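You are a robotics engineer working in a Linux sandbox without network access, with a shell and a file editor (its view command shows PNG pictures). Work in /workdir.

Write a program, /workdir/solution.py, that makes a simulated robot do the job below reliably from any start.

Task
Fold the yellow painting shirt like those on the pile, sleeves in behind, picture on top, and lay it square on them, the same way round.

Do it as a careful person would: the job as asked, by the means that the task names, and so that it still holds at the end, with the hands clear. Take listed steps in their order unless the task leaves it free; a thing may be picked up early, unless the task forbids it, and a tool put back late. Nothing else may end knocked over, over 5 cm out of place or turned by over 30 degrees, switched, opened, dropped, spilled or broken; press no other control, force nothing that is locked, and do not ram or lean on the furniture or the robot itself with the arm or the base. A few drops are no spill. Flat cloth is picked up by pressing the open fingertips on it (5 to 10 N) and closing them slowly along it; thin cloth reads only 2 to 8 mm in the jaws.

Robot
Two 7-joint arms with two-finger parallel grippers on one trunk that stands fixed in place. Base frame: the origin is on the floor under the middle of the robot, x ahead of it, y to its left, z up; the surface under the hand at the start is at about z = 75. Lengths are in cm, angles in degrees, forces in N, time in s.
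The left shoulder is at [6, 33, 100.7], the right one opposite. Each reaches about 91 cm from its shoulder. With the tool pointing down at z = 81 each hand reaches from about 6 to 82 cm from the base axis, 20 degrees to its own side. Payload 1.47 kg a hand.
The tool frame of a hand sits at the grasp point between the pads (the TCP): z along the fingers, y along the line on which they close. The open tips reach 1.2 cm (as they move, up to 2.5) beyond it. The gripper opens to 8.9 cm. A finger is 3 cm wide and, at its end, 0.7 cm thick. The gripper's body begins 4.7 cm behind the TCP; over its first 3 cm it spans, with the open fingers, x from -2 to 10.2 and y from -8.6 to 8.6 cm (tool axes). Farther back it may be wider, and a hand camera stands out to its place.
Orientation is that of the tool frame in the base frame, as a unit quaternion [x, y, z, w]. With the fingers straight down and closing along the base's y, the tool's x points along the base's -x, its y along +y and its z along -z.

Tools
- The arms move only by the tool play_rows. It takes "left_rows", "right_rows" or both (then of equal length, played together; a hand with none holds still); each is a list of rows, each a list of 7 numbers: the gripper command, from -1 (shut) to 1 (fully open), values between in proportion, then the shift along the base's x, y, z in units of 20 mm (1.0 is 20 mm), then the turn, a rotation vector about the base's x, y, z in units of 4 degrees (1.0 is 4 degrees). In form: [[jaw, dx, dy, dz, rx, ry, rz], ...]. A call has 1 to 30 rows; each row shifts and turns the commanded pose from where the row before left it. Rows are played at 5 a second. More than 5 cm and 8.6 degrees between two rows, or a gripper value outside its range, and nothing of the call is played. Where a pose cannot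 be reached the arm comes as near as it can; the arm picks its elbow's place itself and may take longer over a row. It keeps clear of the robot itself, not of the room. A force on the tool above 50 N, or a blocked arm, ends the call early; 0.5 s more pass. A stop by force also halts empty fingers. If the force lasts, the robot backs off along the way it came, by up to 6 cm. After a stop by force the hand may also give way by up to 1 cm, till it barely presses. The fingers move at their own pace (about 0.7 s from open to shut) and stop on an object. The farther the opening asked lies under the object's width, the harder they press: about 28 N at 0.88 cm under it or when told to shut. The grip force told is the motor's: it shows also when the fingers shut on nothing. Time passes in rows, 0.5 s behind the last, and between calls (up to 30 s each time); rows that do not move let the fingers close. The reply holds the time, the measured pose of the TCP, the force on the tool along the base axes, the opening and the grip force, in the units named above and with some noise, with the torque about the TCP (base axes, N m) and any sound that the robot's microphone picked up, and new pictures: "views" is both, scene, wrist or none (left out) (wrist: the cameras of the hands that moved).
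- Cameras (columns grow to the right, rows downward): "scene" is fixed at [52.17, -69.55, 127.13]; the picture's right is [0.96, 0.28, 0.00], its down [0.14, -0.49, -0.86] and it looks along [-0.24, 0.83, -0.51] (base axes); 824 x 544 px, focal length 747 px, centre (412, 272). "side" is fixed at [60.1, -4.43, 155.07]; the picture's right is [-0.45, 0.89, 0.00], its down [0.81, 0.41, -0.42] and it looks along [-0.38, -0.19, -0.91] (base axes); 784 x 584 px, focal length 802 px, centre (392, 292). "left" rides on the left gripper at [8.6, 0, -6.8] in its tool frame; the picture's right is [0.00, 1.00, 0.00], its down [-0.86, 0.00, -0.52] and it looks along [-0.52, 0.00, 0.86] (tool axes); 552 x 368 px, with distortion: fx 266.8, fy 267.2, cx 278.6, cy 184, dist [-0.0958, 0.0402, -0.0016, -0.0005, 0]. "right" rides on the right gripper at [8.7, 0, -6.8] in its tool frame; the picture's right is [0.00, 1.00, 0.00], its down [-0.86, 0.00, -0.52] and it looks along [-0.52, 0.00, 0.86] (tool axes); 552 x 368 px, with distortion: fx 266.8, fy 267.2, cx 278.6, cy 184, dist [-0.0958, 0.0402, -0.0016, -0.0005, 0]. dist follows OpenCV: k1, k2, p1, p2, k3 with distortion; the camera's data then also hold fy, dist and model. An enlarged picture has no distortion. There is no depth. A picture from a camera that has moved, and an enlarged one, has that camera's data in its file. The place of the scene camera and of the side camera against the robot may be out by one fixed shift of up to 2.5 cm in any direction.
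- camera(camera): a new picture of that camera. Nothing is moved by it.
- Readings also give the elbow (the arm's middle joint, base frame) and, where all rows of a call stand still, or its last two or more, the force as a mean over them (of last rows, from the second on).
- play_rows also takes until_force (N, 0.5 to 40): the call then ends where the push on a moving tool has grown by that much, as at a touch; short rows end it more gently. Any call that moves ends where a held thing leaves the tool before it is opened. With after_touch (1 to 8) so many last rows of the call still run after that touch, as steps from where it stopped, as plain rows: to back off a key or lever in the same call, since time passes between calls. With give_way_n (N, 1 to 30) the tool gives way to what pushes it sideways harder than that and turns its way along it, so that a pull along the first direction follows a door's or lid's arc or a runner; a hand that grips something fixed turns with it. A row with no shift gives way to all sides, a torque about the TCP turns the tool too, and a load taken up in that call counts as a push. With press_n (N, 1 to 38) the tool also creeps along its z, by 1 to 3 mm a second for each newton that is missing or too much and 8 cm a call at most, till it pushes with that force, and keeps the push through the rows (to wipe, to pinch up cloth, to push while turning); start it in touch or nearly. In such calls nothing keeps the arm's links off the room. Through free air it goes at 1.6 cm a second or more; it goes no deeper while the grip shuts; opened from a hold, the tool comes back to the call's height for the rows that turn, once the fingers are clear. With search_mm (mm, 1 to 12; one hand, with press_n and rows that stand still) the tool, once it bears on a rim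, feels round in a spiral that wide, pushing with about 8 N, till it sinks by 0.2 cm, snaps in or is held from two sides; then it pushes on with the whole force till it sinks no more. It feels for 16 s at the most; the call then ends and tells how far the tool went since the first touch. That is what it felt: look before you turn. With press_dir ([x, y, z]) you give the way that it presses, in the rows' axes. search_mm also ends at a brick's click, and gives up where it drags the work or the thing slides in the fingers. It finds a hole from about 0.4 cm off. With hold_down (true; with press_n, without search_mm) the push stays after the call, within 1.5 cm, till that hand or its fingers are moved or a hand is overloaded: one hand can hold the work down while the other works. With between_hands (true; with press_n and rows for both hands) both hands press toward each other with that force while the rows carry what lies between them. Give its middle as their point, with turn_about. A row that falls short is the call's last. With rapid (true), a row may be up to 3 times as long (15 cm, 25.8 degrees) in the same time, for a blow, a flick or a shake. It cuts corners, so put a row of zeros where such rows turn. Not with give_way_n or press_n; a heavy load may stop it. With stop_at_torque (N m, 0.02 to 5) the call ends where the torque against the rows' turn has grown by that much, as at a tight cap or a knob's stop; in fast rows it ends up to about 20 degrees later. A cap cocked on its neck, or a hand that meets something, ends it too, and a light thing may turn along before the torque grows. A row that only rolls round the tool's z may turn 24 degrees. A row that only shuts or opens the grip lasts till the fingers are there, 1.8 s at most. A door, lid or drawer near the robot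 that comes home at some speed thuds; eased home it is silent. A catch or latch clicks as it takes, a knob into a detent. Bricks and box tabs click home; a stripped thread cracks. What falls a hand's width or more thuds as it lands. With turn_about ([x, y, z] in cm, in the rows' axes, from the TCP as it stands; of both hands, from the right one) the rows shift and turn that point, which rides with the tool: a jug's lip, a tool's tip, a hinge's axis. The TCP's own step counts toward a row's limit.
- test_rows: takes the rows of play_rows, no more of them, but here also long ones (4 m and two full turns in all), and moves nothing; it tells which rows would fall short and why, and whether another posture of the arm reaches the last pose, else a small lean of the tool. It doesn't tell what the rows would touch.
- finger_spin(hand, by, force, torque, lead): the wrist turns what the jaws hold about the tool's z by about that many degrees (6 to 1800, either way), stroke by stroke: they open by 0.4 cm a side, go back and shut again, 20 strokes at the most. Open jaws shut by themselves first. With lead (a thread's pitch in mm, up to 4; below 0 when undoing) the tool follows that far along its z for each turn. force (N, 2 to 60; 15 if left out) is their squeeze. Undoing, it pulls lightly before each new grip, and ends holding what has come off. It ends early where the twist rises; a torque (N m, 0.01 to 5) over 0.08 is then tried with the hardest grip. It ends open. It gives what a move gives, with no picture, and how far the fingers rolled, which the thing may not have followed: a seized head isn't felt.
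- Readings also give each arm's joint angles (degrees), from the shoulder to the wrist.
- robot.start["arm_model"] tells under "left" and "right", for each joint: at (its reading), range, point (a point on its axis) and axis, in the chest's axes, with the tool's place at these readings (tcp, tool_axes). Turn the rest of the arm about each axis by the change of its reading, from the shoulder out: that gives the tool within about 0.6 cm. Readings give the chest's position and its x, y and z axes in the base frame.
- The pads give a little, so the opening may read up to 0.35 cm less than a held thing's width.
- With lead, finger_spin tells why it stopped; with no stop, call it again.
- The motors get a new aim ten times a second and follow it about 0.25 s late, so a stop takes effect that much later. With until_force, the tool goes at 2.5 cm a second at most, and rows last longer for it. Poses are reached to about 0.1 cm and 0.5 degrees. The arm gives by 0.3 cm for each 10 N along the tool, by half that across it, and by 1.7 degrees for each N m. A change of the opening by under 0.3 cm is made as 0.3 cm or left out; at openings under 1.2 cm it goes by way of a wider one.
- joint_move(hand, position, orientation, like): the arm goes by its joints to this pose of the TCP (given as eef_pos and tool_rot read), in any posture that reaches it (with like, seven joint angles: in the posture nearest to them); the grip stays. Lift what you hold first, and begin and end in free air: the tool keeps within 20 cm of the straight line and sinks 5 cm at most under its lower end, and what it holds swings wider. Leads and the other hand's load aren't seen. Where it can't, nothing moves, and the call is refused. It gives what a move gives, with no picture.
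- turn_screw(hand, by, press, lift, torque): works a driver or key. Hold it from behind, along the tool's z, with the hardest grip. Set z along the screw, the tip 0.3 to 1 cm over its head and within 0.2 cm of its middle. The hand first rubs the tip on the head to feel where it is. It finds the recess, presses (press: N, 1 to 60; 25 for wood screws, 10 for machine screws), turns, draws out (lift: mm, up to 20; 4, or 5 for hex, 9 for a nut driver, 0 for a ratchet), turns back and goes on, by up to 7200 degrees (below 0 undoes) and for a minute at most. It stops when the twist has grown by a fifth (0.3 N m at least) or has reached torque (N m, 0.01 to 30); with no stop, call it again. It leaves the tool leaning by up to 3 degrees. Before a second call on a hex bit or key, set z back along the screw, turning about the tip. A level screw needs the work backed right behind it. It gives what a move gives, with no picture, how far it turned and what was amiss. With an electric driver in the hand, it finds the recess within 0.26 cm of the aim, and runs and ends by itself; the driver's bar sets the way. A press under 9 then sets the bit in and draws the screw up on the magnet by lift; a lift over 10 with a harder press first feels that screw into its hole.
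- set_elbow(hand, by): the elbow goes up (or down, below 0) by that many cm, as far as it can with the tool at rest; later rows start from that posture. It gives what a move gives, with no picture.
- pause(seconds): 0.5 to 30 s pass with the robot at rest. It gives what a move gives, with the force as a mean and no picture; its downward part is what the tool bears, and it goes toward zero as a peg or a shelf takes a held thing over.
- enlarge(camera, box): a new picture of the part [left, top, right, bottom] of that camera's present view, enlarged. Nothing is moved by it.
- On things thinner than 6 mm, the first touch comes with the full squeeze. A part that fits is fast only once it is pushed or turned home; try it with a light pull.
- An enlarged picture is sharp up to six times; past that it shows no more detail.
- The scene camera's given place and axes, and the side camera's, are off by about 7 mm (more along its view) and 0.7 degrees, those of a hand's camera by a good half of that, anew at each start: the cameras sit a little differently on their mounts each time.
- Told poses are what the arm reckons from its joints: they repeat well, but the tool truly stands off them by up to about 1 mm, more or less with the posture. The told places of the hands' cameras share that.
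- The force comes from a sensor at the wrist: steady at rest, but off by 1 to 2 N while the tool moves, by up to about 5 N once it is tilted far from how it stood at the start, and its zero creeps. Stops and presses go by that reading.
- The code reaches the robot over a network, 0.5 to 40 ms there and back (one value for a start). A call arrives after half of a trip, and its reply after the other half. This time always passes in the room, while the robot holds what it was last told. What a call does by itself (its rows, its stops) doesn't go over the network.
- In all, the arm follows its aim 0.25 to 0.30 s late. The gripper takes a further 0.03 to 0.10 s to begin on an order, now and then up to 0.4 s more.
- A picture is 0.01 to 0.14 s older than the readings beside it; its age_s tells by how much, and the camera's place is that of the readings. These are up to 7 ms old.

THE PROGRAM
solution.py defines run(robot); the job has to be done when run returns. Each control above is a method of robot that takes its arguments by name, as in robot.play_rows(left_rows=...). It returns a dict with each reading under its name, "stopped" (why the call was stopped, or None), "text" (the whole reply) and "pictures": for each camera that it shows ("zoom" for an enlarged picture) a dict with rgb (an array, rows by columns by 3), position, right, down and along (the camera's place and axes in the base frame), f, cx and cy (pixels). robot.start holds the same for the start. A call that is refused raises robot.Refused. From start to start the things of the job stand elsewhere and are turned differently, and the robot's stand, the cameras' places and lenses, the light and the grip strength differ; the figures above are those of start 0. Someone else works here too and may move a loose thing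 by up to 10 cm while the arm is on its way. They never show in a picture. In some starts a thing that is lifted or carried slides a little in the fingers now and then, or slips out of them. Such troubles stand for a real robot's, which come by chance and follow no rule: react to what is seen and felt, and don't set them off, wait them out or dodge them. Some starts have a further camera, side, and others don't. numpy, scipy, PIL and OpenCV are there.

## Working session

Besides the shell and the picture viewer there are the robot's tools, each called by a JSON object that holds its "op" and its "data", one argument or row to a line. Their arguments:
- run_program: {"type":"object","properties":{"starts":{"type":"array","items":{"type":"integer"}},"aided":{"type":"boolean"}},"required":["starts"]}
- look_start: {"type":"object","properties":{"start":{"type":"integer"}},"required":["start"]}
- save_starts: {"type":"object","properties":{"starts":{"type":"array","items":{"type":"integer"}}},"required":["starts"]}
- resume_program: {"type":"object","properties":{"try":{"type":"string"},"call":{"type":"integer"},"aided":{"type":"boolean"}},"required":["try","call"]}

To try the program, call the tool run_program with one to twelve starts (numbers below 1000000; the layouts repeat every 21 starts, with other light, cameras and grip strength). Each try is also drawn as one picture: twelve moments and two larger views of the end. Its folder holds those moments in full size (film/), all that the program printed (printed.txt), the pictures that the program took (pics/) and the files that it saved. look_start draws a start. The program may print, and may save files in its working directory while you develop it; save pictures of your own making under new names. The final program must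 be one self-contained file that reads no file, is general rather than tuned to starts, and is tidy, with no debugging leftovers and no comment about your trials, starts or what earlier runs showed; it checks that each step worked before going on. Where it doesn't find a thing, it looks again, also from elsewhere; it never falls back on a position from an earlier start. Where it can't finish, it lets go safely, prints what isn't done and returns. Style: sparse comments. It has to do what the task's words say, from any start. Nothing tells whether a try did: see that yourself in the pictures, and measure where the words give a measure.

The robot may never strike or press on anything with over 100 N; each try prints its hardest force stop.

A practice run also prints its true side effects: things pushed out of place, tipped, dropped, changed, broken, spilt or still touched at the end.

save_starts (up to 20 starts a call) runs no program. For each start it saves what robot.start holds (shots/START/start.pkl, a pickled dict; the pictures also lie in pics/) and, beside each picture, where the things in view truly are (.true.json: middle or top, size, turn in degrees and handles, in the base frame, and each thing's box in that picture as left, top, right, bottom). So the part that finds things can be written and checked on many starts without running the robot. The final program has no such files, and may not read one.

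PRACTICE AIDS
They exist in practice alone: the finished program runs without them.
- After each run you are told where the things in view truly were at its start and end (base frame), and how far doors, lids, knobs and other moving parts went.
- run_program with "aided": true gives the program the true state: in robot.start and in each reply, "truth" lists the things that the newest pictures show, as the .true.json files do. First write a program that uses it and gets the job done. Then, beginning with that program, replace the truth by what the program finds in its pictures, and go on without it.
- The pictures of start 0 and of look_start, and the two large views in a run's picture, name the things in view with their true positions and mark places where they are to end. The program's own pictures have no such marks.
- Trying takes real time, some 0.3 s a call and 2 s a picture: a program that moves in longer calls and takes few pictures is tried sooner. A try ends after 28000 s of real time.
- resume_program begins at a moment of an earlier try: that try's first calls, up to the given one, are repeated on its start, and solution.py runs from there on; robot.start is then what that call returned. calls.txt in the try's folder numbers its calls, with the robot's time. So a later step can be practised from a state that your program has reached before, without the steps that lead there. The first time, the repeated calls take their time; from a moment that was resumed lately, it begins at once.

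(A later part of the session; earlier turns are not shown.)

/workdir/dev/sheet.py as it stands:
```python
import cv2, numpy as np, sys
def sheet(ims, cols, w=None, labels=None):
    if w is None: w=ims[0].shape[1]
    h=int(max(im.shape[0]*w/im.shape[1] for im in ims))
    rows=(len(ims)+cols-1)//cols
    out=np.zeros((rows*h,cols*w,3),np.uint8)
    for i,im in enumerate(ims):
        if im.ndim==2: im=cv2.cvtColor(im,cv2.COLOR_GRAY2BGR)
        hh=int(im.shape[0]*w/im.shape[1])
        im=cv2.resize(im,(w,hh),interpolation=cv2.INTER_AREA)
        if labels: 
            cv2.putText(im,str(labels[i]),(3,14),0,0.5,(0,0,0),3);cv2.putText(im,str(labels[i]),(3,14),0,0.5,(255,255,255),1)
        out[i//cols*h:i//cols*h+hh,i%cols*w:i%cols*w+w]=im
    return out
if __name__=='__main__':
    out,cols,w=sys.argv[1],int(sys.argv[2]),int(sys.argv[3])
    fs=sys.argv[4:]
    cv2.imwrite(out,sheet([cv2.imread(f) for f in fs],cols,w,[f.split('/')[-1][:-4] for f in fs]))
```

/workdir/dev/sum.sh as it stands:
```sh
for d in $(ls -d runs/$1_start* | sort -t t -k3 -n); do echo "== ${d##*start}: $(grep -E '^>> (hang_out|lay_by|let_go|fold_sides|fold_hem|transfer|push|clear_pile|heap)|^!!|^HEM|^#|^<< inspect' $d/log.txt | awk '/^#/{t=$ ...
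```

{"op": "run_program", "data": {
  "starts": [43,45,46,48,50,52,54,56,62,51,55,61],
  "aided": true
}}

```text
start 43: the program ran to its end; ended at 316 s after 150 calls; force stops 0; side effects: none; picture: runs/051_start43/film.png
truly, at the start (base frame, cm): yellow painting shirt middle [50.0, -8.1, 77.6], its own corners (two of the hem, then the upper outer ends) [[51.8, -8.5, 75.1], [47.6, -3.3, 75.1], [44.9, 0.0, 75.5], [57.5, -14.4, 75.1]], the middle of its top edge [48.3, 3.3, 75.1], 24% lying open; folded painting shirt middle [37.6, -41.8, 78.1], turned -69.0 degrees; folded painting shirt middle [38.4, -40.9, 76.0], turned -72.0 degrees
truly, at the end (base frame, cm): yellow painting shirt middle [35.6, -42.7, 80.6], its own corners (two of the hem, then the upper outer ends) [[41.9, -36.2, 79.7], [44.1, -43.7, 79.7], [41.2, -46.4, 81.4], [36.8, -40.2, 80.4]], the middle of its top edge [46.8, -37.9, 79.3], 27% lying open; folded painting shirt middle [37.6, -41.8, 78.1], turned -69.0 degrees; folded painting shirt middle [38.4, -40.9, 76.0], turned -72.0 degrees

start 45: the program ran to its end; ended at 1300 s after 579 calls; force stops 0; side effects: smock pile was pushed out of place; picture: runs/051_start45/film.png
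truly, at the start (base frame, cm): yellow painting shirt middle [62.6, 30.9, 77.6], its own corners (two of the hem, then the upper outer ends) [[64.4, 30.5, 75.1], [60.1, 35.6, 75.1], [57.4, 38.8, 75.5], [70.3, 24.7, 75.1]], the middle of its top edge [60.6, 42.2, 75.1], 24% lying open; folded painting shirt middle [69.0, -5.6, 78.1], turned -56.0 degrees
truly, at the end (base frame, cm): yellow painting shirt middle [44.4, 15.3, 76.4], its own corners (two of the hem, then the upper outer ends) [[33.3, 15.4, 75.0], [33.1, 14.0, 74.9], [45.9, 15.6, 76.5], [42.1, 17.9, 77.2]], the middle of its top edge [34.4, 15.2, 75.1], 24% lying open; folded painting shirt middle [73.1, -18.2, 78.1], turned -75.0 degrees; folded painting shirt middle [74.0, -18.1, 76.0], turned -75.0 degrees
EXC RuntimeError('time cap')

start 46: the program ran to its end; ended at 450 s after 210 calls; force stops 0; side effects: none; picture: runs/051_start46/film.png
truly, at the start (base frame, cm): yellow painting shirt middle [57.9, -21.3, 77.6], its own corners (two of the hem, then the upper outer ends) [[59.5, -22.3, 75.1], [57.3, -16.0, 75.1], [55.8, -12.0, 75.5], [63.0, -29.8, 75.1]], the middle of its top edge [60.1, -10.0, 75.1], 24% lying open; folded painting shirt middle [46.8, -56.5, 78.1], turned -83.0 degrees; folded painting shirt middle [48.0, -55.6, 76.0], turned -86.0 degrees
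truly, at the end (base frame, cm): yellow painting shirt middle [44.7, -56.7, 80.5], its own corners (two of the hem, then the upper outer ends) [[54.0, -53.8, 79.8], [54.4, -59.3, 80.2], [47.3, -53.6, 81.5], [45.5, -55.6, 79.6]], the middle of its top edge [55.5, -57.2, 79.7], 27% lying open; folded painting shirt middle [46.7, -56.9, 78.1], turned -88.0 degrees; folded painting shirt middle [47.7, -56.7, 76.0], turned -89.0 degrees

start 48: the program ran to its end; ended at 367 s after 169 calls; force stops 0; side effects: none; picture: runs/051_start48/film.png
truly, at the start (base frame, cm): yellow painting shirt middle [59.6, -7.1, 77.6], its own corners (two of the hem, then the upper outer ends) [[61.5, -7.5, 75.1], [57.3, -2.2, 75.1], [54.7, 1.1, 75.5], [67.1, -13.5, 75.1]], the middle of its top edge [58.1, 4.3, 75.1], 24% lying open; folded painting shirt middle [59.0, -48.6, 78.1], turned -100.0 degrees; folded painting shirt middle [59.9, -48.9, 76.0], turned -103.0 degrees
truly, at the end (base frame, cm): yellow painting shirt middle [58.3, -50.1, 80.6], its own corners (two of the hem, then the upper outer ends) [[68.6, -47.3, 79.6], [65.2, -55.9, 79.6], [63.6, -45.4, 81.3], [59.8, -48.6, 79.7]], the middle of its top edge [69.4, -53.0, 79.3], 27% lying open; folded painting shirt middle [59.1, -49.2, 78.1], turned -99.0 degrees; folded painting shirt middle [59.8, -50.2, 76.0], turned -100.0 degrees

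start 50: the program ran to its end; ended at 819 s after 377 calls; force stops 0; side effects: none; picture: runs/051_start50/film.png
truly, at the start (base frame, cm): yellow painting shirt middle [38.5, -8.7, 77.6], its own corners (two of the hem, then the upper outer ends) [[39.9, -10.1, 75.1], [39.1, -3.4, 75.1], [38.5, 0.8, 75.5], [41.7, -18.1, 75.1]], the middle of its top edge [43.1, 1.8, 75.1], 24% lying open; folded painting shirt middle [48.8, -54.3, 78.1], turned -96.0 degrees; folded painting shirt middle [49.8, -54.6, 76.0], turned -99.0 degrees
truly, at the end (base frame, cm): yellow painting shirt middle [47.1, -55.7, 80.6], its own corners (two of the hem, then the upper outer ends) [[57.5, -51.3, 79.6], [54.2, -59.1, 80.7], [50.8, -60.8, 81.1], [50.6, -53.3, 79.6]], the middle of its top edge [58.4, -56.1, 79.3], 28% lying open; folded painting shirt middle [49.3, -54.2, 78.1], turned -89.0 degrees; folded painting shirt middle [50.5, -52.9, 76.0], turned -86.0 degrees

start 52: the program ran to its end; ended at 990 s after 438 calls; force stops 0; side effects: none; picture: runs/051_start52/film.png
truly, at the start (base frame, cm): yellow painting shirt middle [62.5, 28.9, 77.6], its own corners (two of the hem, then the upper outer ends) [[64.1, 27.9, 75.1], [61.8, 34.2, 75.1], [60.3, 38.1, 75.5], [67.7, 20.5, 75.1]], the middle of its top edge [64.6, 40.2, 75.1], 24% lying open; folded painting shirt middle [53.3, -13.2, 78.1], turned -114.0 degrees; folded painting shirt middle [54.2, -12.8, 76.0], turned -117.0 degrees
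truly, at the end (base frame, cm): yellow painting shirt middle [51.7, -10.9, 80.6], its own corners (two of the hem, then the upper outer ends) [[62.7, -12.6, 80.0], [60.2, -18.0, 79.8], [55.8, -6.6, 80.6], [50.6, -11.4, 79.6]], the middle of its top edge [62.0, -14.1, 80.3], 25% lying open

start 54: the program ran to its end; ended at 486 s after 225 calls; force stops 0; side effects: none; picture: runs/051_start54/film.png
truly, at the start (base frame, cm): yellow painting shirt middle [60.1, -31.1, 77.6], its own corners (two of the hem, then the upper outer ends) [[61.7, -32.2, 75.1], [59.8, -25.8, 75.1], [58.5, -21.8, 75.5], [64.7, -39.9, 75.1]], the middle of its top edge [62.9, -20.0, 75.1], 24% lying open
truly, at the end (base frame, cm): yellow painting shirt middle [58.5, -63.5, 80.4], its own corners (two of the hem, then the upper outer ends) [[66.3, -55.0, 79.6], [66.3, -66.1, 80.7], [60.3, -61.8, 80.8], [59.5, -66.4, 79.9]], the middle of its top edge [70.5, -60.5, 79.3], 31% lying open; folded painting shirt middle [60.0, -63.3, 78.1], turned -79.0 degrees

start 56: the program ran to its end; ended at 1304 s after 577 calls; force stops 0; side effects: smock is still touched; picture: runs/051_start56/film.png
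truly, at the start (base frame, cm): yellow painting shirt middle [62.7, -1.0, 77.6], its own corners (two of the hem, then the upper outer ends) [[64.2, -2.1, 75.1], [62.5, 4.3, 75.1], [61.3, 8.4, 75.5], [67.1, -9.9, 75.1]], the middle of its top edge [65.7, 10.1, 75.1], 24% lying open; folded painting shirt middle [63.0, -31.0, 78.1], turned -73.0 degrees; folded painting shirt middle [63.9, -29.9, 76.0], turned -75.0 degrees
truly, at the end (base frame, cm): yellow painting shirt middle [47.7, 6.0, 76.3], its own corners (two of the hem, then the upper outer ends) [[37.1, 7.7, 76.7], [38.9, 3.6, 76.0], [42.1, 5.4, 76.2], [49.2, 7.4, 76.9]], the middle of its top edge [37.8, 6.9, 74.8], 26% lying open; folded painting shirt middle [61.3, -28.0, 78.1], turned -67.0 degrees; folded painting shirt middle [62.3, -27.8, 76.0], turned -68.0 degrees
EXC RuntimeError('time cap')

start 62: the program ran to its end; ended at 1004 s after 469 calls; force stops 0; side effects: none; picture: runs/051_start62/film.png
truly, at the start (base frame, cm): yellow painting shirt middle [45.9, 4.6, 77.6], its own corners (two of the hem, then the upper outer ends) [[47.5, 3.6, 75.1], [45.3, 9.9, 75.1], [44.0, 13.9, 75.5], [50.8, -4.0, 75.1]], the middle of its top edge [48.3, 15.8, 75.1], 24% lying open; folded painting shirt middle [46.5, -22.1, 78.1], turned -59.0 degrees; folded painting shirt middle [47.0, -21.6, 76.0], turned -61.0 degrees
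truly, at the end (base frame, cm): yellow painting shirt middle [45.4, -24.3, 80.6], its own corners (two of the hem, then the upper outer ends) [[52.7, -16.3, 79.5], [53.8, -23.5, 79.4], [49.4, -28.3, 81.1], [46.0, -20.0, 81.1]], the middle of its top edge [55.5, -18.6, 79.3], 27% lying open; folded painting shirt middle [47.4, -23.2, 78.1], turned -60.0 degrees; folded painting shirt middle [48.0, -22.8, 76.0], turned -63.0 degrees

start 51: the program ran to its end; ended at 340 s after 164 calls; force stops 0; side effects: none; picture: runs/051_start51/film.png
truly, at the start (base frame, cm): yellow painting shirt middle [48.9, 2.8, 77.6], its own corners (two of the hem, then the upper outer ends) [[50.8, 3.0, 75.1], [45.3, 6.8, 75.1], [41.9, 9.2, 75.5], [58.0, -1.2, 75.1]], the middle of its top edge [44.2, 13.3, 75.1], 24% lying open; folded painting shirt middle [44.8, -38.0, 78.1], turned -102.0 degrees; folded painting shirt middle [45.8, -38.1, 76.0], turned -105.0 degrees
truly, at the end (base frame, cm): yellow painting shirt middle [43.0, -37.0, 80.6], its own corners (two of the hem, then the upper outer ends) [[52.5, -36.0, 80.0], [50.3, -41.9, 79.6], [45.8, -41.5, 80.4], [45.8, -33.1, 80.0]], the middle of its top edge [53.8, -38.6, 79.3], 27% lying open; folded painting shirt middle [44.3, -37.7, 78.1], turned -102.0 degrees; folded painting shirt middle [45.1, -38.2, 76.0], turned -104.0 degrees

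start 55: the program ran to its end; ended at 571 s after 264 calls; force stops 0; side effects: none; picture: runs/051_start55/film.png
truly, at the start (base frame, cm): yellow painting shirt middle [55.2, -16.3, 77.6], its own corners (two of the hem, then the upper outer ends) [[56.9, -17.2, 75.1], [54.3, -11.0, 75.1], [52.6, -7.1, 75.5], [60.8, -24.4, 75.1]], the middle of its top edge [56.7, -4.9, 75.1], 24% lying open; folded painting shirt middle [62.3, -43.4, 78.1], turned -60.0 degrees; folded painting shirt middle [62.9, -42.9, 76.0], turned -62.0 degrees
truly, at the end (base frame, cm): yellow painting shirt middle [60.3, -43.8, 80.5], its own corners (two of the hem, then the upper outer ends) [[68.8, -32.8, 80.0], [70.8, -42.2, 81.1], [61.2, -41.5, 82.3], [59.1, -39.6, 80.6]], the middle of its top edge [70.2, -40.1, 81.7], 27% lying open; folded painting shirt middle [61.8, -43.0, 78.1], turned -60.0 degrees; folded painting shirt middle [62.5, -42.8, 76.0], turned -61.0 degrees

start 61: the program ran to its end; ended at 337 s after 159 calls; force stops 0; side effects: none; picture: runs/051_start61/film.png
truly, at the start (base frame, cm): yellow painting shirt middle [49.5, -11.5, 77.6], its own corners (two of the hem, then the upper outer ends) [[51.2, -12.2, 75.1], [48.0, -6.4, 75.1], [46.0, -2.7, 75.5], [55.8, -19.1, 75.1]], the middle of its top edge [49.9, 0.0, 75.1], 24% lying open; folded painting shirt middle [37.9, -39.9, 78.1], turned -86.0 degrees; folded painting shirt middle [39.1, -39.2, 76.0], turned -88.0 degrees
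truly, at the end (base frame, cm): yellow painting shirt middle [35.4, -39.5, 80.5], its own corners (two of the hem, then the upper outer ends) [[45.1, -36.2, 79.6], [45.5, -41.6, 80.2], [37.0, -44.9, 80.7], [37.6, -34.0, 80.1]], the middle of its top edge [46.1, -37.1, 80.0], 26% lying open; folded painting shirt middle [37.9, -39.9, 78.1], turned -86.0 degrees; folded painting shirt middle [39.1, -39.2, 76.0], turned -88.0 degrees
```

```bash
cd /workdir; sh dev/sum.sh 051; python3 dev/tru.py 051; for d in $(ls -d runs/051_start* | sort -t t -k3 -n); do echo "== ${d##*start}"; grep -E '^STACK' $d/log.txt | cut -c1-150; done
```

```text
== 43: [-] hang_out [H] hem [Hu] hem [H*] hem [H*] hem [H*] hem [H*] fold_sides@186 fold_hem_over transfer <0.43>@303 T=315
== 45: push [-] hang_out [-u] hang_out [-] hang_out [-] hang_out [c] sleeves [H] hem [H] hem [H*] hem [H*] hem [H*] fold_sides@342 fold_hem_over push transfer <0.84>@483 clear_pile heap heap push [-u] hang_out [c] sleeves [H] hem [H] hem [H*] hem [H*] hem [H*] fold_sides@770 fold_hem_over push transfer <0.82>@912 clear_pile heap heap push [-u] hang_out [Hu] hem [Hu*] hem [Hu] hem [H*] hem [H*] hem [H*] hem [H*] fold_sides@1221 fold_hem_over T=1300
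== 46: [-] hang_out [c] hang_out [-] hang_out [c] sleeves [H] hem [H] hem [H*] hem [H*] hem [H*] fold_sides@284 fold_hem_over push transfer <0.38>@422 push T=449
== 48: [-] hang_out [H] hem [Hu] hem [H*] hem [H*] hem [H*] hem [H*] fold_sides@192 fold_hem_over push transfer <0.69>@336 push T=366
== 50: [-] hang_out !lay:fingers let_go [c] hang_out [cu] sleeves [H] hem [Hu] hem [H*] hem [H*] hem [H*] hem [H*] fold_sides@260 fold_hem_over push transfer <0.88>@403 clear_pile heap push [-u] hang_out [cu] sleeves [c] sleeves [H] hem [H] hem [H*] hem [H*] hem [H*] fold_sides@660 fold_hem_over push transfer <0.45>@794 push T=819
== 51: [-] hang_out [H] hem [Hu] hem [H*] hem [H*] hem [H*] hem [H*] fold_sides@192 fold_hem_over push transfer <0.21>@322 push T=339
== 52: push [-] hang_out [-u] hang_out [c] sleeves [-] hang_out [cu] hang_out [-u] hang_out [c] sleeves [H] hem [H] hem [H*] hem [H*] hem [H*] fold_sides@399 fold_hem_over transfer <0.98>@533 clear_pile heap [-u] hang_out [-] hang_out [cu] sleeves [H] hem [Hu] hem [H*] hem [H*] hem [H*] hem [H*] fold_sides@850 fold_hem_over transfer <0.35>@972 push T=990
== 54: [-] hang_out [-u] hang_out [-u] hang_out [-] hang_out [c] sleeves [H] hem [H] hem [H*] hem [H*] hem [H*] fold_sides@328 fold_hem_over push transfer <0.70>@458 push T=486
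== 55: [-] hang_out [-] hang_out [-] hang_out [-u] hang_out [c] sleeves [-] hang_out [cu] sleeves [H] hem [Hu] hem [H*] hem [H*] hem [H*] hem [H*] fold_sides@403 fold_hem_over push transfer <0.53>@545 push T=571
== 56: [-] hang_out [c] hang_out [c] sleeves [H] hem [H] hem [H*] hem [H*] hem [H*] fold_sides@241 fold_hem_over push transfer <0.76>@395 clear_pile heap push [-u] hang_out [c] sleeves [H] hem [H] hem [H] hem [H] hem [H*] fold_sides@645 fold_hem_over push transfer <0.86>@805 clear_pile heap push [-u] hang_out [c] sleeves [Hu] hem [c] hang_out [c] sleeves [-] hang_out [c] sleeves [H] hem [Hu] hem [H*] hem [H*] hem [H*] hem [H*] fold_sides@1228 fold_hem_over T=1304
== 61: [-] hang_out [Hu] hem [Hu*] hem [Hu] hem [H*] hem [H*] hem [H*] hem [H*] fold_sides@209 fold_hem_over transfer <0.51>@324 T=337
== 62: push [-] hang_out [Hu] hem [Hu*] hem [Hu] hem [H] hem [H*] hem [H*] hem [H*] fold_sides@229 fold_hem_over transfer <0.84>@337 clear_pile heap [-u] hang_out [cu] sleeves [H] hem [Hu] hem [H*] hem [H*] hem [H*] hem [H*] fold_sides@592 fold_hem_over !pinch:cloth let_go clear_pile [-] hang_out [cu] hang_out [H] hem [H] hem [H*] hem [H*] hem [H*] fold_sides@875 fold_hem_over transfer <0.38>@991 T=1003
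43 0.43 pk [21.0 18.6] rear [0.9 1.0] n[10.1 -0.3] hem[ 9.6 -1.6  9.5  2.0] h3.9 | rear [ 0.3 -0.3] R [-0.4  4.5] L [-1.4 -0.5] n [10.0  0.3] hem [ 6.0  3.7  5.4 -4.1] h3.3
45 0.84 pk [22.4 18.4] rear [0.5 0.8] n[8.5 0.0] hem[ 9.8 -1.7  9.6  0.3] h4.1 | rear [1.6 1.1] R [0.6 0.7] L [-1.3  0.6] n [9.9 0.1] hem [ 9.0  5.9 11.1 -5.4] h3.4
45 0.82 pk [21.4 18.2] rear [0.2 1.1] n[9.6 0.1] hem[ 9.6 -0.9  8.7  0.0] h4.2 | rear [1.3 1.3] R [ 1.2 -0.5] L [-1.5 -1.3] n [11.5 -0.8] hem [ 7.7  4.9  7.5 -4.8] h3.3
46 0.38 pk [21.6 18.6] rear [0.5 0.6] n[8.9 0.3] hem[10.3 -1.7  9.8  2.3] h4.3 | rear [ 0.4 -0.2] R [0.5 0.8] L [-0.8 -1.2] n [ 8.7 -0.6] hem [ 7.3  2.9  7.6 -2.7] h3.5
48 0.69 pk [21.8 18.0] rear [1.1 1.4] n[ 9.7 -0.2] hem[10.8 -1.6 10.9  2.1] h3.7 | rear [1.1 1.1] R [ 0.2 -1.6] L [-2.5 -2.7] n [10.7 -2.1] hem [ 9.0  3.5  7.0 -5.5] h3.2
50 0.88 pk [21.5 19.4] rear [1.0 1.5] n[ 9.6 -0.9] hem[10.5 -2.8 10.0  1.0] h3.8 | rear [1.4 0.6] R [0.5 3.1] L [-0.8 -1.2] n [11.4  1.4] hem [ 7.4  4.1  6.3 -5.1] h3.3
50 0.45 pk [22.3 18.6] rear [0.4 1.4] n[ 8.8 -0.3] hem[10.9 -2.2  8.5  1.3] h3.9 | rear [-0.5  0.9] R [0.1 0.3] L [-1.0 -1.9] n [ 9.1 -1.3] hem [ 8.2  3.5  4.9 -4.4] h3.5
51 0.21 pk [21.3 18.4] rear [0.8 1.2] n[ 9.1 -0.3] hem[11.2 -2.2 10.5  1.6] h3.9 | rear [1.2 0.4] R [1.3 0.7] L [-0.7  0.3] n [9.3 1.2] hem [ 7.7  3.4  6.8 -2.7] h3.5
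52 0.98 pk [21.8 18.8] rear [-0.5  1.1] n[ 6.9 -0.6] hem[ 9.0 -2.1  9.7  1.7] h4.6 | rear [ 0.3 -1.1] R [0.1 2.4] L [-1.9  0.9] n [7.7 0.5] hem [ 9.3  6.3  8.9 -3.9] h3.6
52 0.35 pk [21.8 17.9] rear [-0.2  0.4] n[7.5 0.5] hem[ 9.2 -0.5  9.9  2.4] h3.7 | rear [0.9 0.2] R [1.5 1.9] L [-0.9 -2.7] n [8.8 1.3] hem [ 8.8  2.9  8.4 -3.0] h3.4
54 0.70 pk [21.8 20.0] rear [1.0 1.2] n[10.1 -0.8] hem[10.3 -2.4  9.6  2.4] h3.4 | rear [0.8 0.4] R [-0.6  0.3] L [-0.4 -0.6] n [10.7  0.9] hem [ 7.8  7.2  5.6 -3.8] h3.1
55 0.53 pk [21.8 18.2] rear [-0.2  0.1] n[ 6.8 -0.1] hem[ 9.1 -1.0  8.1  0.7] h4.2 | rear [-0.2  0.7] R [0.8 0.3] L [-0.9 -0.9] n [ 8.7 -1.7] hem [11.1  5.3  8.0 -3.8] h3.7
56 0.76 pk [21.5 17.6] rear [0.9 1.7] n[10.4 -2.4] hem[9.1 0.1 8.1 0.6] h4.3 | rear [ 2.2 -0.2] R [1.1 2.4] L [-1.8  0.1] n [11.3  4.6] hem [ 8.1  4.6  5.8 -0.7] h4.0
56 0.86 pk [21.5 18.1] rear [0.8 1.6] n[10.1  0.8] hem[ 5.8 -5.5  7.0  3.2] h6.7 | rear [0.2 1.4] R [0.8 1.3] L [-2.0 -1.1] n [ 9.3 -0.7] hem [ 9.2  6.7  5.7 -8.2] h3.7
61 0.51 pk [22.3 18.7] rear [-0.2 -0.2] n[ 7.6 -1.0] hem[10.7 -2.4 10.7  2.1] h3.8 | rear [-0.1 -0.2] R [1.0 2.6] L [-0.3 -0.2] n [8.4 2.2] hem [ 7.4  3.2  7.5 -2.2] h3.2
62 0.84 pk [21.8 18.4] rear [0.8 1.1] n[10.1 -0.7] hem[ 9.1 -0.1  7.8  1.6] h5.4 | rear [-0.4  0.2] R [2.6 2.9] L [-0.1  1.4] n [9.4 2.2] hem [ 7.7  6.7  4.8 -3.0] h3.6
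62 0.38 pk [21.0 18.6] rear [0.3 0.7] n[ 9.6 -0.8] hem[ 9.3 -0.1 10.0  0.7] h4.0 | rear [ 0.0 -0.4] R [0.1 3.8] L [-1.7 -0.5] n [ 9.3 -0.1] hem [ 8.0  3.3  5.4 -3.5] h3.7
== 43
STACK edges [-0.2 -0.4  0.9  0.4] print [0.8 0.2] size [1.1 0.1] turn 3 jut 0.32 area 0.98
== 45
STACK edges [-0.3  1.  -0.4  0.4] print [ 0.  -0.4] size [-0.4  2.1] turn 3 jut 0.38 area 0.96
STACK edges [ 0.6 -0.5 -0.7  1. ] print [ 2.  -1.4] size [0.3 1.1] turn -1 jut 0.32 area 0.99
== 46
STACK edges [-1.1  0.3  0.3  0.2] print [-0.9  0.1] size [-0.3  0.9] turn -1 jut 0.31 area 0.97
== 48
STACK edges [ 0.5 -0.8 -0.6  1.6] print [ 1.6 -1.7] size [0.1 1.3] turn -2 jut 0.39 area 1.02
== 50
STACK edges [ 0.7  0.3 -0.5  0.6] print [2.2 0.9] size [0.7 1.4] turn -1 jut 0.77 area 1.00
STACK edges [-1.1 -0.8  1.1  0.6] print [-0.3 -0.7] size [0.5 0.4] turn -1 jut 0.18 area 0.98
== 51
STACK edges [-0.4  0.3  0.4 -0.5] print [ 0.  -0.3] size [0.2 0.5] turn 3 jut 0.24 area 0.98
== 52
STACK edges [-1.1  1.3  1.   0. ] print [-2.5 -0. ] size [0.6 1.2] turn 2 jut 0.22 area 0.85
STACK edges [-0.8  0.1  0.5 -0.8] print [-0.9  0.4] size [ 0.1 -0.1] turn -2 jut 0.37 area 0.97
== 54
STACK edges [0.5 1.  0.5 0.5] print [1.3 0.4] size [1.3 1.7] turn 3 jut 0.94 area 0.99
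== 55
STACK edges [-0.4 -0.6  0.7 -0.1] print [-1.3 -0.5] size [0.7 0.1] turn -1 jut 0.25 area 0.97
== 56
STACK edges [ 1.1  1.   0.4 -0.8] print [1.5 1.9] size [1.4 1.2] turn 4 jut 0.42 area 0.98
STACK edges [-0.5 -0.5  0.4  1.7] print [ 0.5 -1.4] size [0.2 1.9] turn -2 jut 1.29 area 1.00
== 61
STACK edges [-1.   0.5  0.9 -0.5] print [-1.3  0.9] size [0.5 0.3] turn 1 jut 0.26 area 0.97
== 62
STACK edges [-1.1  1.7  0.8 -0.7] print [-0.1  2.1] size [0.2 1.7] turn -1 jut 0.33 area 0.99
STACK edges [-0.9 -0.4  0.9  0. ] print [-0.1  0.3] size [ 1.  -0.3] turn 2 jut 0.33 area 0.98
```

```bash
cd /workdir; cat dev/stacks.py; python3 dev/stacks.py 051 230 6
```

```text
import sys,glob,os; sys.path.insert(0,'/workdir/dev')
from sheet import *
# stacks.py run w cols : package on table, on pile, side view for each inspected attempt
run,w,cols=sys.argv[1],int(sys.argv[2]),int(sys.argv[3]); ims=[];L=[]
ds=[d for d in sorted(glob.glob(f'/workdir/runs/{run}_start*')) if len(sys.argv)<5 or d.split('start')[-1] in sys.argv[4:]]
for d in ds:
    pk=None; last=None
    for l in open(d+'/log.txt'):
        if l.startswith('LOOK'):
            last=l.split()[1]
            if 'fold_hem' in last and 'P' not in last: pk=last
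        if l.startswith('<< inspect'):
            n=last.split('_')[0]; z=glob.glob(f'{d}/{n}_zside.jpg')
            for f in [f'{d}/{pk}.jpg',f'{d}/{last}.jpg']+(z or [None]):
                im=cv2.imread(f) if f else np.zeros((300,300,3),np.uint8)
                if f and 'zside' in f: im=im[:im.shape[1]] if im.shape[0]>=im.shape[1] else im[:,(im.shape[1]-im.shape[0])//2:][:,:im.shape[0]]
                ims.append(im); L.append(d.split('start')[-1]+' '+n+' '+l.split()[2])
cv2.imwrite('/workdir/pics/a.png',sheet(ims,cols,w,L))
```

View /workdir/pics/a.png

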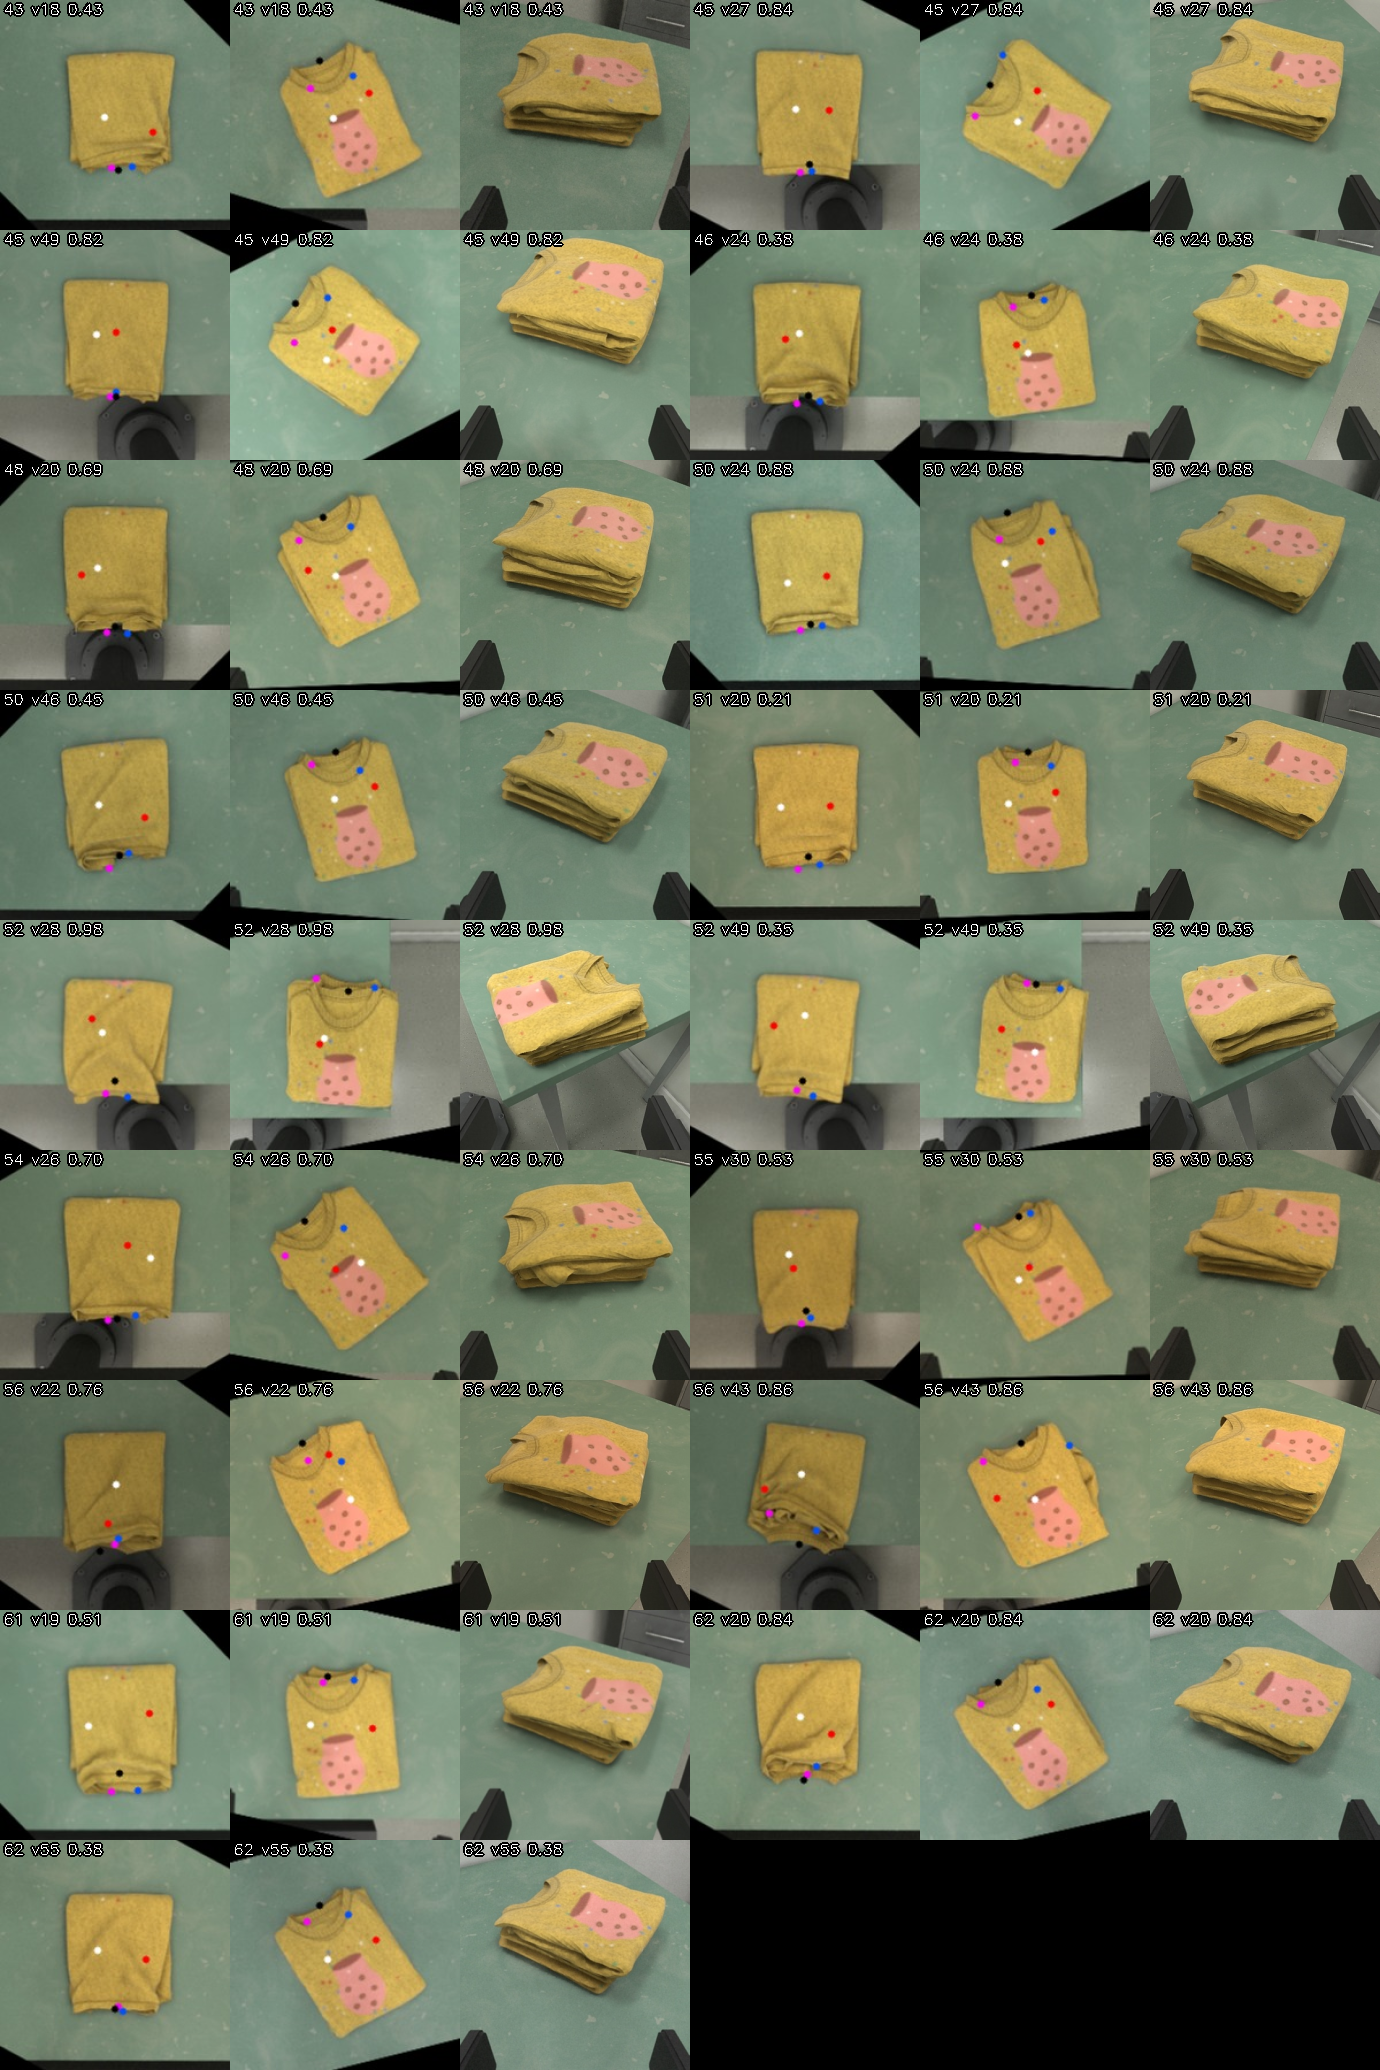

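```bash
cd /workdir; grep -n -B12 -A8 'TROUBLE' runs/051_start50/log.txt | cut -c1-230; echo; grep -n -B22 -A4 'TROUBLE' runs/051_start62/log.txt | cut -c1-230
```

```text
35-#25 pinch t=46.9(+1.2,3r) R=106 |l [45.1  0.6 78.3] e=0.2 F[-0.3  0.2  2.6] w=5.04 J[19,25,21,120,-14,38,30] 
36-#26 pinch t=49.0(+2.1,8r) R=119 |l [44.4 -1.8 78.3] e=0.1 F[0.2 1.8 7.4] w=0.23 J[22,26,21,117,-15,39,33] 
37-#27 haul t=53.2(+4.2,14r) R=136 |l [ 42.8 -22.3 132.1] e=0.6 F[ 0.5  1.2 -0.1] w=0.16 J[36,17,29,58,-12,62,42] 
38-#28 haul t=57.4(+4.2,14r) R=154 |l [42.9 24.5 98.8] e=0.1 F[0.5 0.9 0.1] w=0.16 J[22,-38,-23,157,38,37,-47] 
39-#29 fly t=60.0(+2.6,6r) R=164 |r [ 39.3 -12.2 129.6] e=0.3 F[ 0.3  0.4 -0.1] w=8.83 J[45,-22,-8,90,-5,90,4] 
40-LOOK v05_hang_out call 30 corners=[[42.8,23.2,95.7],[39.1,-9.9,77.1],[49.4,-16.4,76.9],[46.7,26.1,91.8]] top_z=96.7 own_corners=[[49.3,-16.2,75.8],[45.4,1.9,75.2],[46.8,25.0,93.0],[46.5,-12.2,76.4]] lies_open=0.28 neck=[48.5,13
41->> pinch call 30 ((0.90,{right:{p:[ 48.2 -13.7  75. ],az:18.6,lean:[0. 0.]}},{right:([ 48.2 -13.7],[-0.3  0.9])}))
42-#31 fly t=62.9(+2.9,7r) R=175 |r [ 49.1 -15.8  84.5] e=0.3 F[ 0.2  0.4 -0.1] w=5.04 J[38,9,-17,128,4,43,0] 
43-#32 pinch t=64.0(+1.1,3r) R=179 |r [ 49.  -16.1  78. ] e=0.0 F[0.2 0.2 0.2] w=5.04 J[40,18,-18,130,9,33,-4] 
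44-#33 pinch t=66.2(+2.2,8r) R=189 |r [ 48.4 -13.7  77.9] e=0.2 F[ 0.7 -1.3  7. ] w=0.28 J[41,18,-17,130,10,33,-1] 
45->> lay call 33 ([66.  -8.9],0,35,42.0,38)
46-#34 haul t=68.5(+2.3,13r) R=204 |l [ 33.5  17.2 113.8] e=10.6 F[ 0.3  0.5 -0.1] w=0.0 J[9,-44,8,129,18,80,7] |r [ 35.4 -23.3 104.8] e=19.0 F[-0.1  0.2 -0.6] w=0.28 J[38,-35,-15,134,-9,80,20] STOP stopped in row 9 (left hand): t
47:!! TROUBLE lay the cloth slipped from the fingers
48->> let_go call 34 ()
49-#35 let_go t=70.2(+1.7,3r) R=211 |l [ 33.5  17.3 116.8] e=0.1 F[0.3 0.7 0.3] w=4.99 J[9,-42,7,123,17,84,8] 
50-#36 park t=71.8(+1.6,5r) R=216 |l [ 37.9  45.  111.5] e=0.1 F[ 0.2  0.1 -0.5] w=4.99 J[-7,-26,-10,117,-4,89,4] 
51-#37 haul t=74.7(+2.9,11r) R=228 |r [ 43.1   5.4 133.2] e=0.1 F[ 0.5  0.3 -0.2] w=0.28 J[46,6,0,57,0,90,38] 
52-#38 haul t=78.3(+3.6,15r) R=244 |r [ 43.2 -28.9  79.7] e=0.2 F[0.3 0.2 0.2] w=0.28 J[81,-20,-84,163,16,3,-29] 
53-#39 release t=80.1(+1.8,6r) R=252 |r [ 43.3 -32.2  89.3] e=0.1 F[0.3 0.2 0. ] w=2.55 J[38,-30,-47,158,-2,28,-15] 
54->> follow_pile call 39 ()
55->> find_pile call 39 ()

414-#287 release t=628.8(+1.9,6r) R=1816 |l [36.  16.7 88.4] e=0.1 F[ 0.8 -1.1 -0.4] w=2.58 J[30,-18,-1,150,0,48,28] 
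415-#288 fly t=630.6(+1.8,6r) R=1818 |l [ 42.5  17.6 123.5] e=0.1 F[ 1.5 -1.2  1.6] w=8.85 J[33,-27,-6,106,-4,80,4] 
416-LOOK v35_fold_in call 289 corners=[[35.4,34.0,75.9],[29.7,6.5,76.3],[70.8,7.2,76.2],[70.6,23.5,76.2]] top_z=78.2 own_corners=[[69.4,18.5,77.2],[69.8,12.2,76.1],[37.1,11.2,77.1],[40.5,31.4,75.5]] lies_open=0.64 neck=[28.7,16.0,
417->> fold_in call 289 (F([70.9 14.5],179,[0. 0.]),[ 32.6 -16. ],-1,8.7,2.40)
418->> pinch call 289 ((0.22,{left:{p:[38.7 31.3 75. ],az:-1.42,lean:[ 0. -0.]}},{left:([38.7 31.3],[-0. -1.])}))
419-#290 fly t=632.7(+2.1,7r) R=1819 |l [38.6 33.8 84.4] e=0.1 F[ 0.5 -1.4 -0.2] w=4.98 J[21,-17,-24,156,-10,41,5] 
420-#291 pinch t=633.9(+1.2,3r) R=1821 |l [38.8 33.8 78. ] e=0.1 F[ 1.2 -1.6  0.7] w=4.98 J[23,-4,-26,158,-4,26,1] 
421-#292 pinch t=636.1(+2.2,8r) R=1829 |l [39.  31.4 77.9] e=0.3 F[ 1.4 -0.1  6.6] w=0.42 J[25,-3,-23,158,-3,25,3] 
422-#293 haul t=638.2(+2.1,8r) R=1836 |l [36.  16.8 79.5] e=0.5 F[ 0.7 -0.8 -0.4] w=0.42 J[35,-4,-6,155,-1,30,28] 
423-#294 release t=640.2(+2.0,6r) R=1842 |l [36.1 13.6 89.1] e=0.1 F[ 0.6 -1.  -0.2] w=2.58 J[36,-16,-3,146,-1,49,32] 
424-#295 fly t=642.1(+1.9,6r) R=1844 |l [ 43.2  19.2 123.5] e=0.1 F[ 1.1 -1.1  1.1] w=8.89 J[38,-27,-11,105,-8,80,6] 
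425-LOOK v36_fold_in call 296 corners=[[29.0,23.6,76.0],[29.7,5.9,76.3],[70.7,7.3,76.2],[70.4,22.4,76.5]] top_z=78.9 own_corners=[[67.8,15.0,76.6],[69.7,12.3,76.1],[36.7,10.6,77.0],[36.8,18.5,77.6]] lies_open=0.5 neck=[28.3,15.2,7
426-STRIP 2:-7.4/8.1 6:-7.5/8.6 10:-7.5/8.9 14:-7.6/9.0 18:-7.6/9.3 22:-7.5/9.4 26:-7.4/9.5 30:-7.4/9.6 34:-7.6/9.9 38:-7.6/9.8 u -0.1 43.2
427->> fold_hem_over call 296 (F([70.9 14.5],179,[0. 0.]),..)
428->> pinch call 296 ((41.7,{right:{p:[67.9  8.8 75.5],az:-91.4,lean:[ 0.5 21. ]},left:{p:[68.  20.2 75. ],az:88.6,lean:[0. 0.]}},{right:([67.8  8.1],[-1.  0.]),left:([68.  20.2],[-1.  0.])}))
429-#297 fly t=645.3(+3.2,10r) R=1847 |l [70.4 20.1 84.4] e=0.0 F[ 0.2 -0.9 -0.6] w=4.83 J[24,46,-20,73,16,64,92] |r [70.   7.8 84.8] e=0.0 F[-0.3  0.   0.4] w=4.79 J[20,58,16,56,7,52,115] 
430-#298 pinch t=647.3(+2.0,3r) R=1852 |l [70.4 20.1 78.1] e=0.1 F[ 0.6 -0.9  0.4] w=4.83 J[24,51,-19,75,17,57,91] |r [70.1  7.8 78.5] e=0.1 F[-0.4 -0.1  0.1] w=4.79 J[20,64,16,55,7,48,112] 
431-#299 pinch t=649.4(+2.1,8r) R=1859 |l [68.3 20.1 78. ] e=0.3 F[ 2.3 -1.6  6.5] w=0.49 J[26,46,-19,84,17,52,91] |r [68.   8.2 78.1] e=0.6 F[ 0.8 -0.6  5.1] w=0.0 J[20,60,16,64,8,43,113] 
432-#300 pinch t=651.8(+2.4,5r) R=1867 |r [69.2  7.8 81.3] e=0.6 F[-0.4 -0.1  0.1] w=4.75 J[21,61,15,56,7,51,114] 
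433-#301 pinch t=652.8(+1.0,2r) R=1871 |r [69.4  7.8 78.2] e=0.2 F[-0.6 -0.4 -0.3] w=4.75 J[21,64,15,56,8,49,113] 
434-#302 pinch t=655.0(+2.2,8r) R=1879 |r [67.3  8.4 78. ] e=0.6 F[ 0.9 -0.4  7. ] w=0.0 J[21,59,15,66,8,42,113] 
435-#303 pinch t=656.6(+1.6,5r) R=1886 |r [69.2  7.8 81.2] e=0.7 F[-0.1 -0.1  0.3] w=4.83 J[21,61,14,55,8,52,114] 
436:!! TROUBLE pinch the fingers did not catch the cloth
437->> let_go call 303 ()
438-#304 let_go t=658.4(+1.8,5r) R=1892 |r [69.   7.7 92.3] e=0.1 F[-0.4 -0.1  0.3] w=4.83 J[21,51,14,56,9,58,116] 
439-#305 let_go t=661.0(+2.6,5r) R=1900 |l [68.  20.2 89.4] e=0.7 F[ 0.6 -0.8 -0.7] w=4.03 J[26,38,-21,78,14,67,92] 
440->> clear_pile call 305 ()
```

```bash
cd /workdir; cat dev/folds.py; COLS=6 python3 dev/folds.py 051 230 54 56 62 52
```

```text
import sys,glob,os; sys.path.insert(0,'/workdir/dev')
from sheet import *
# folds.py run w start[:attempt]... : one row per folding attempt
run,w=sys.argv[1],int(sys.argv[2]); ims=[];L=[]; cols=int(os.environ.get('COLS',7))
for s in sys.argv[3:]:
    s,_,at=s.partition(':'); d=(glob.glob(f'/workdir/runs/{run}_start{s}')+glob.glob(f'/workdir/runs/{run}_start{s}_*'))[0]
    fs=[f for f in sorted(glob.glob(d+'/v*.jpg'),key=lambda f:int(os.path.basename(f)[1:].split('_')[0])) if 'zside' not in f]; n=0
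    for i,f in enumerate(fs):
        if 'fold_in' in f and 'fold_in' not in fs[i-1]:
            n+=1
            if at and int(at)!=n: continue
            row=[fs[i-1]]
            for g in fs[i:]:
                b=os.path.basename(g).split('_',1)[1]
                if b.startswith(('fold_in','fold_hem','Ppat','Padjust')): row.append(g)
                elif not b.startswith(('P','push','transfer')): break
            row=row[:cols-1]+row[cols-1:][-1:]
            for g in row: ims.append(cv2.imread(g)); L.append(s+' '+os.path.basename(g)[:-4])
            while len(ims)%cols: ims.append(np.zeros((330,330,3),np.uint8)); L.append('')
cv2.imwrite('/workdir/pics/a.png',sheet(ims,cols,w,L))
```

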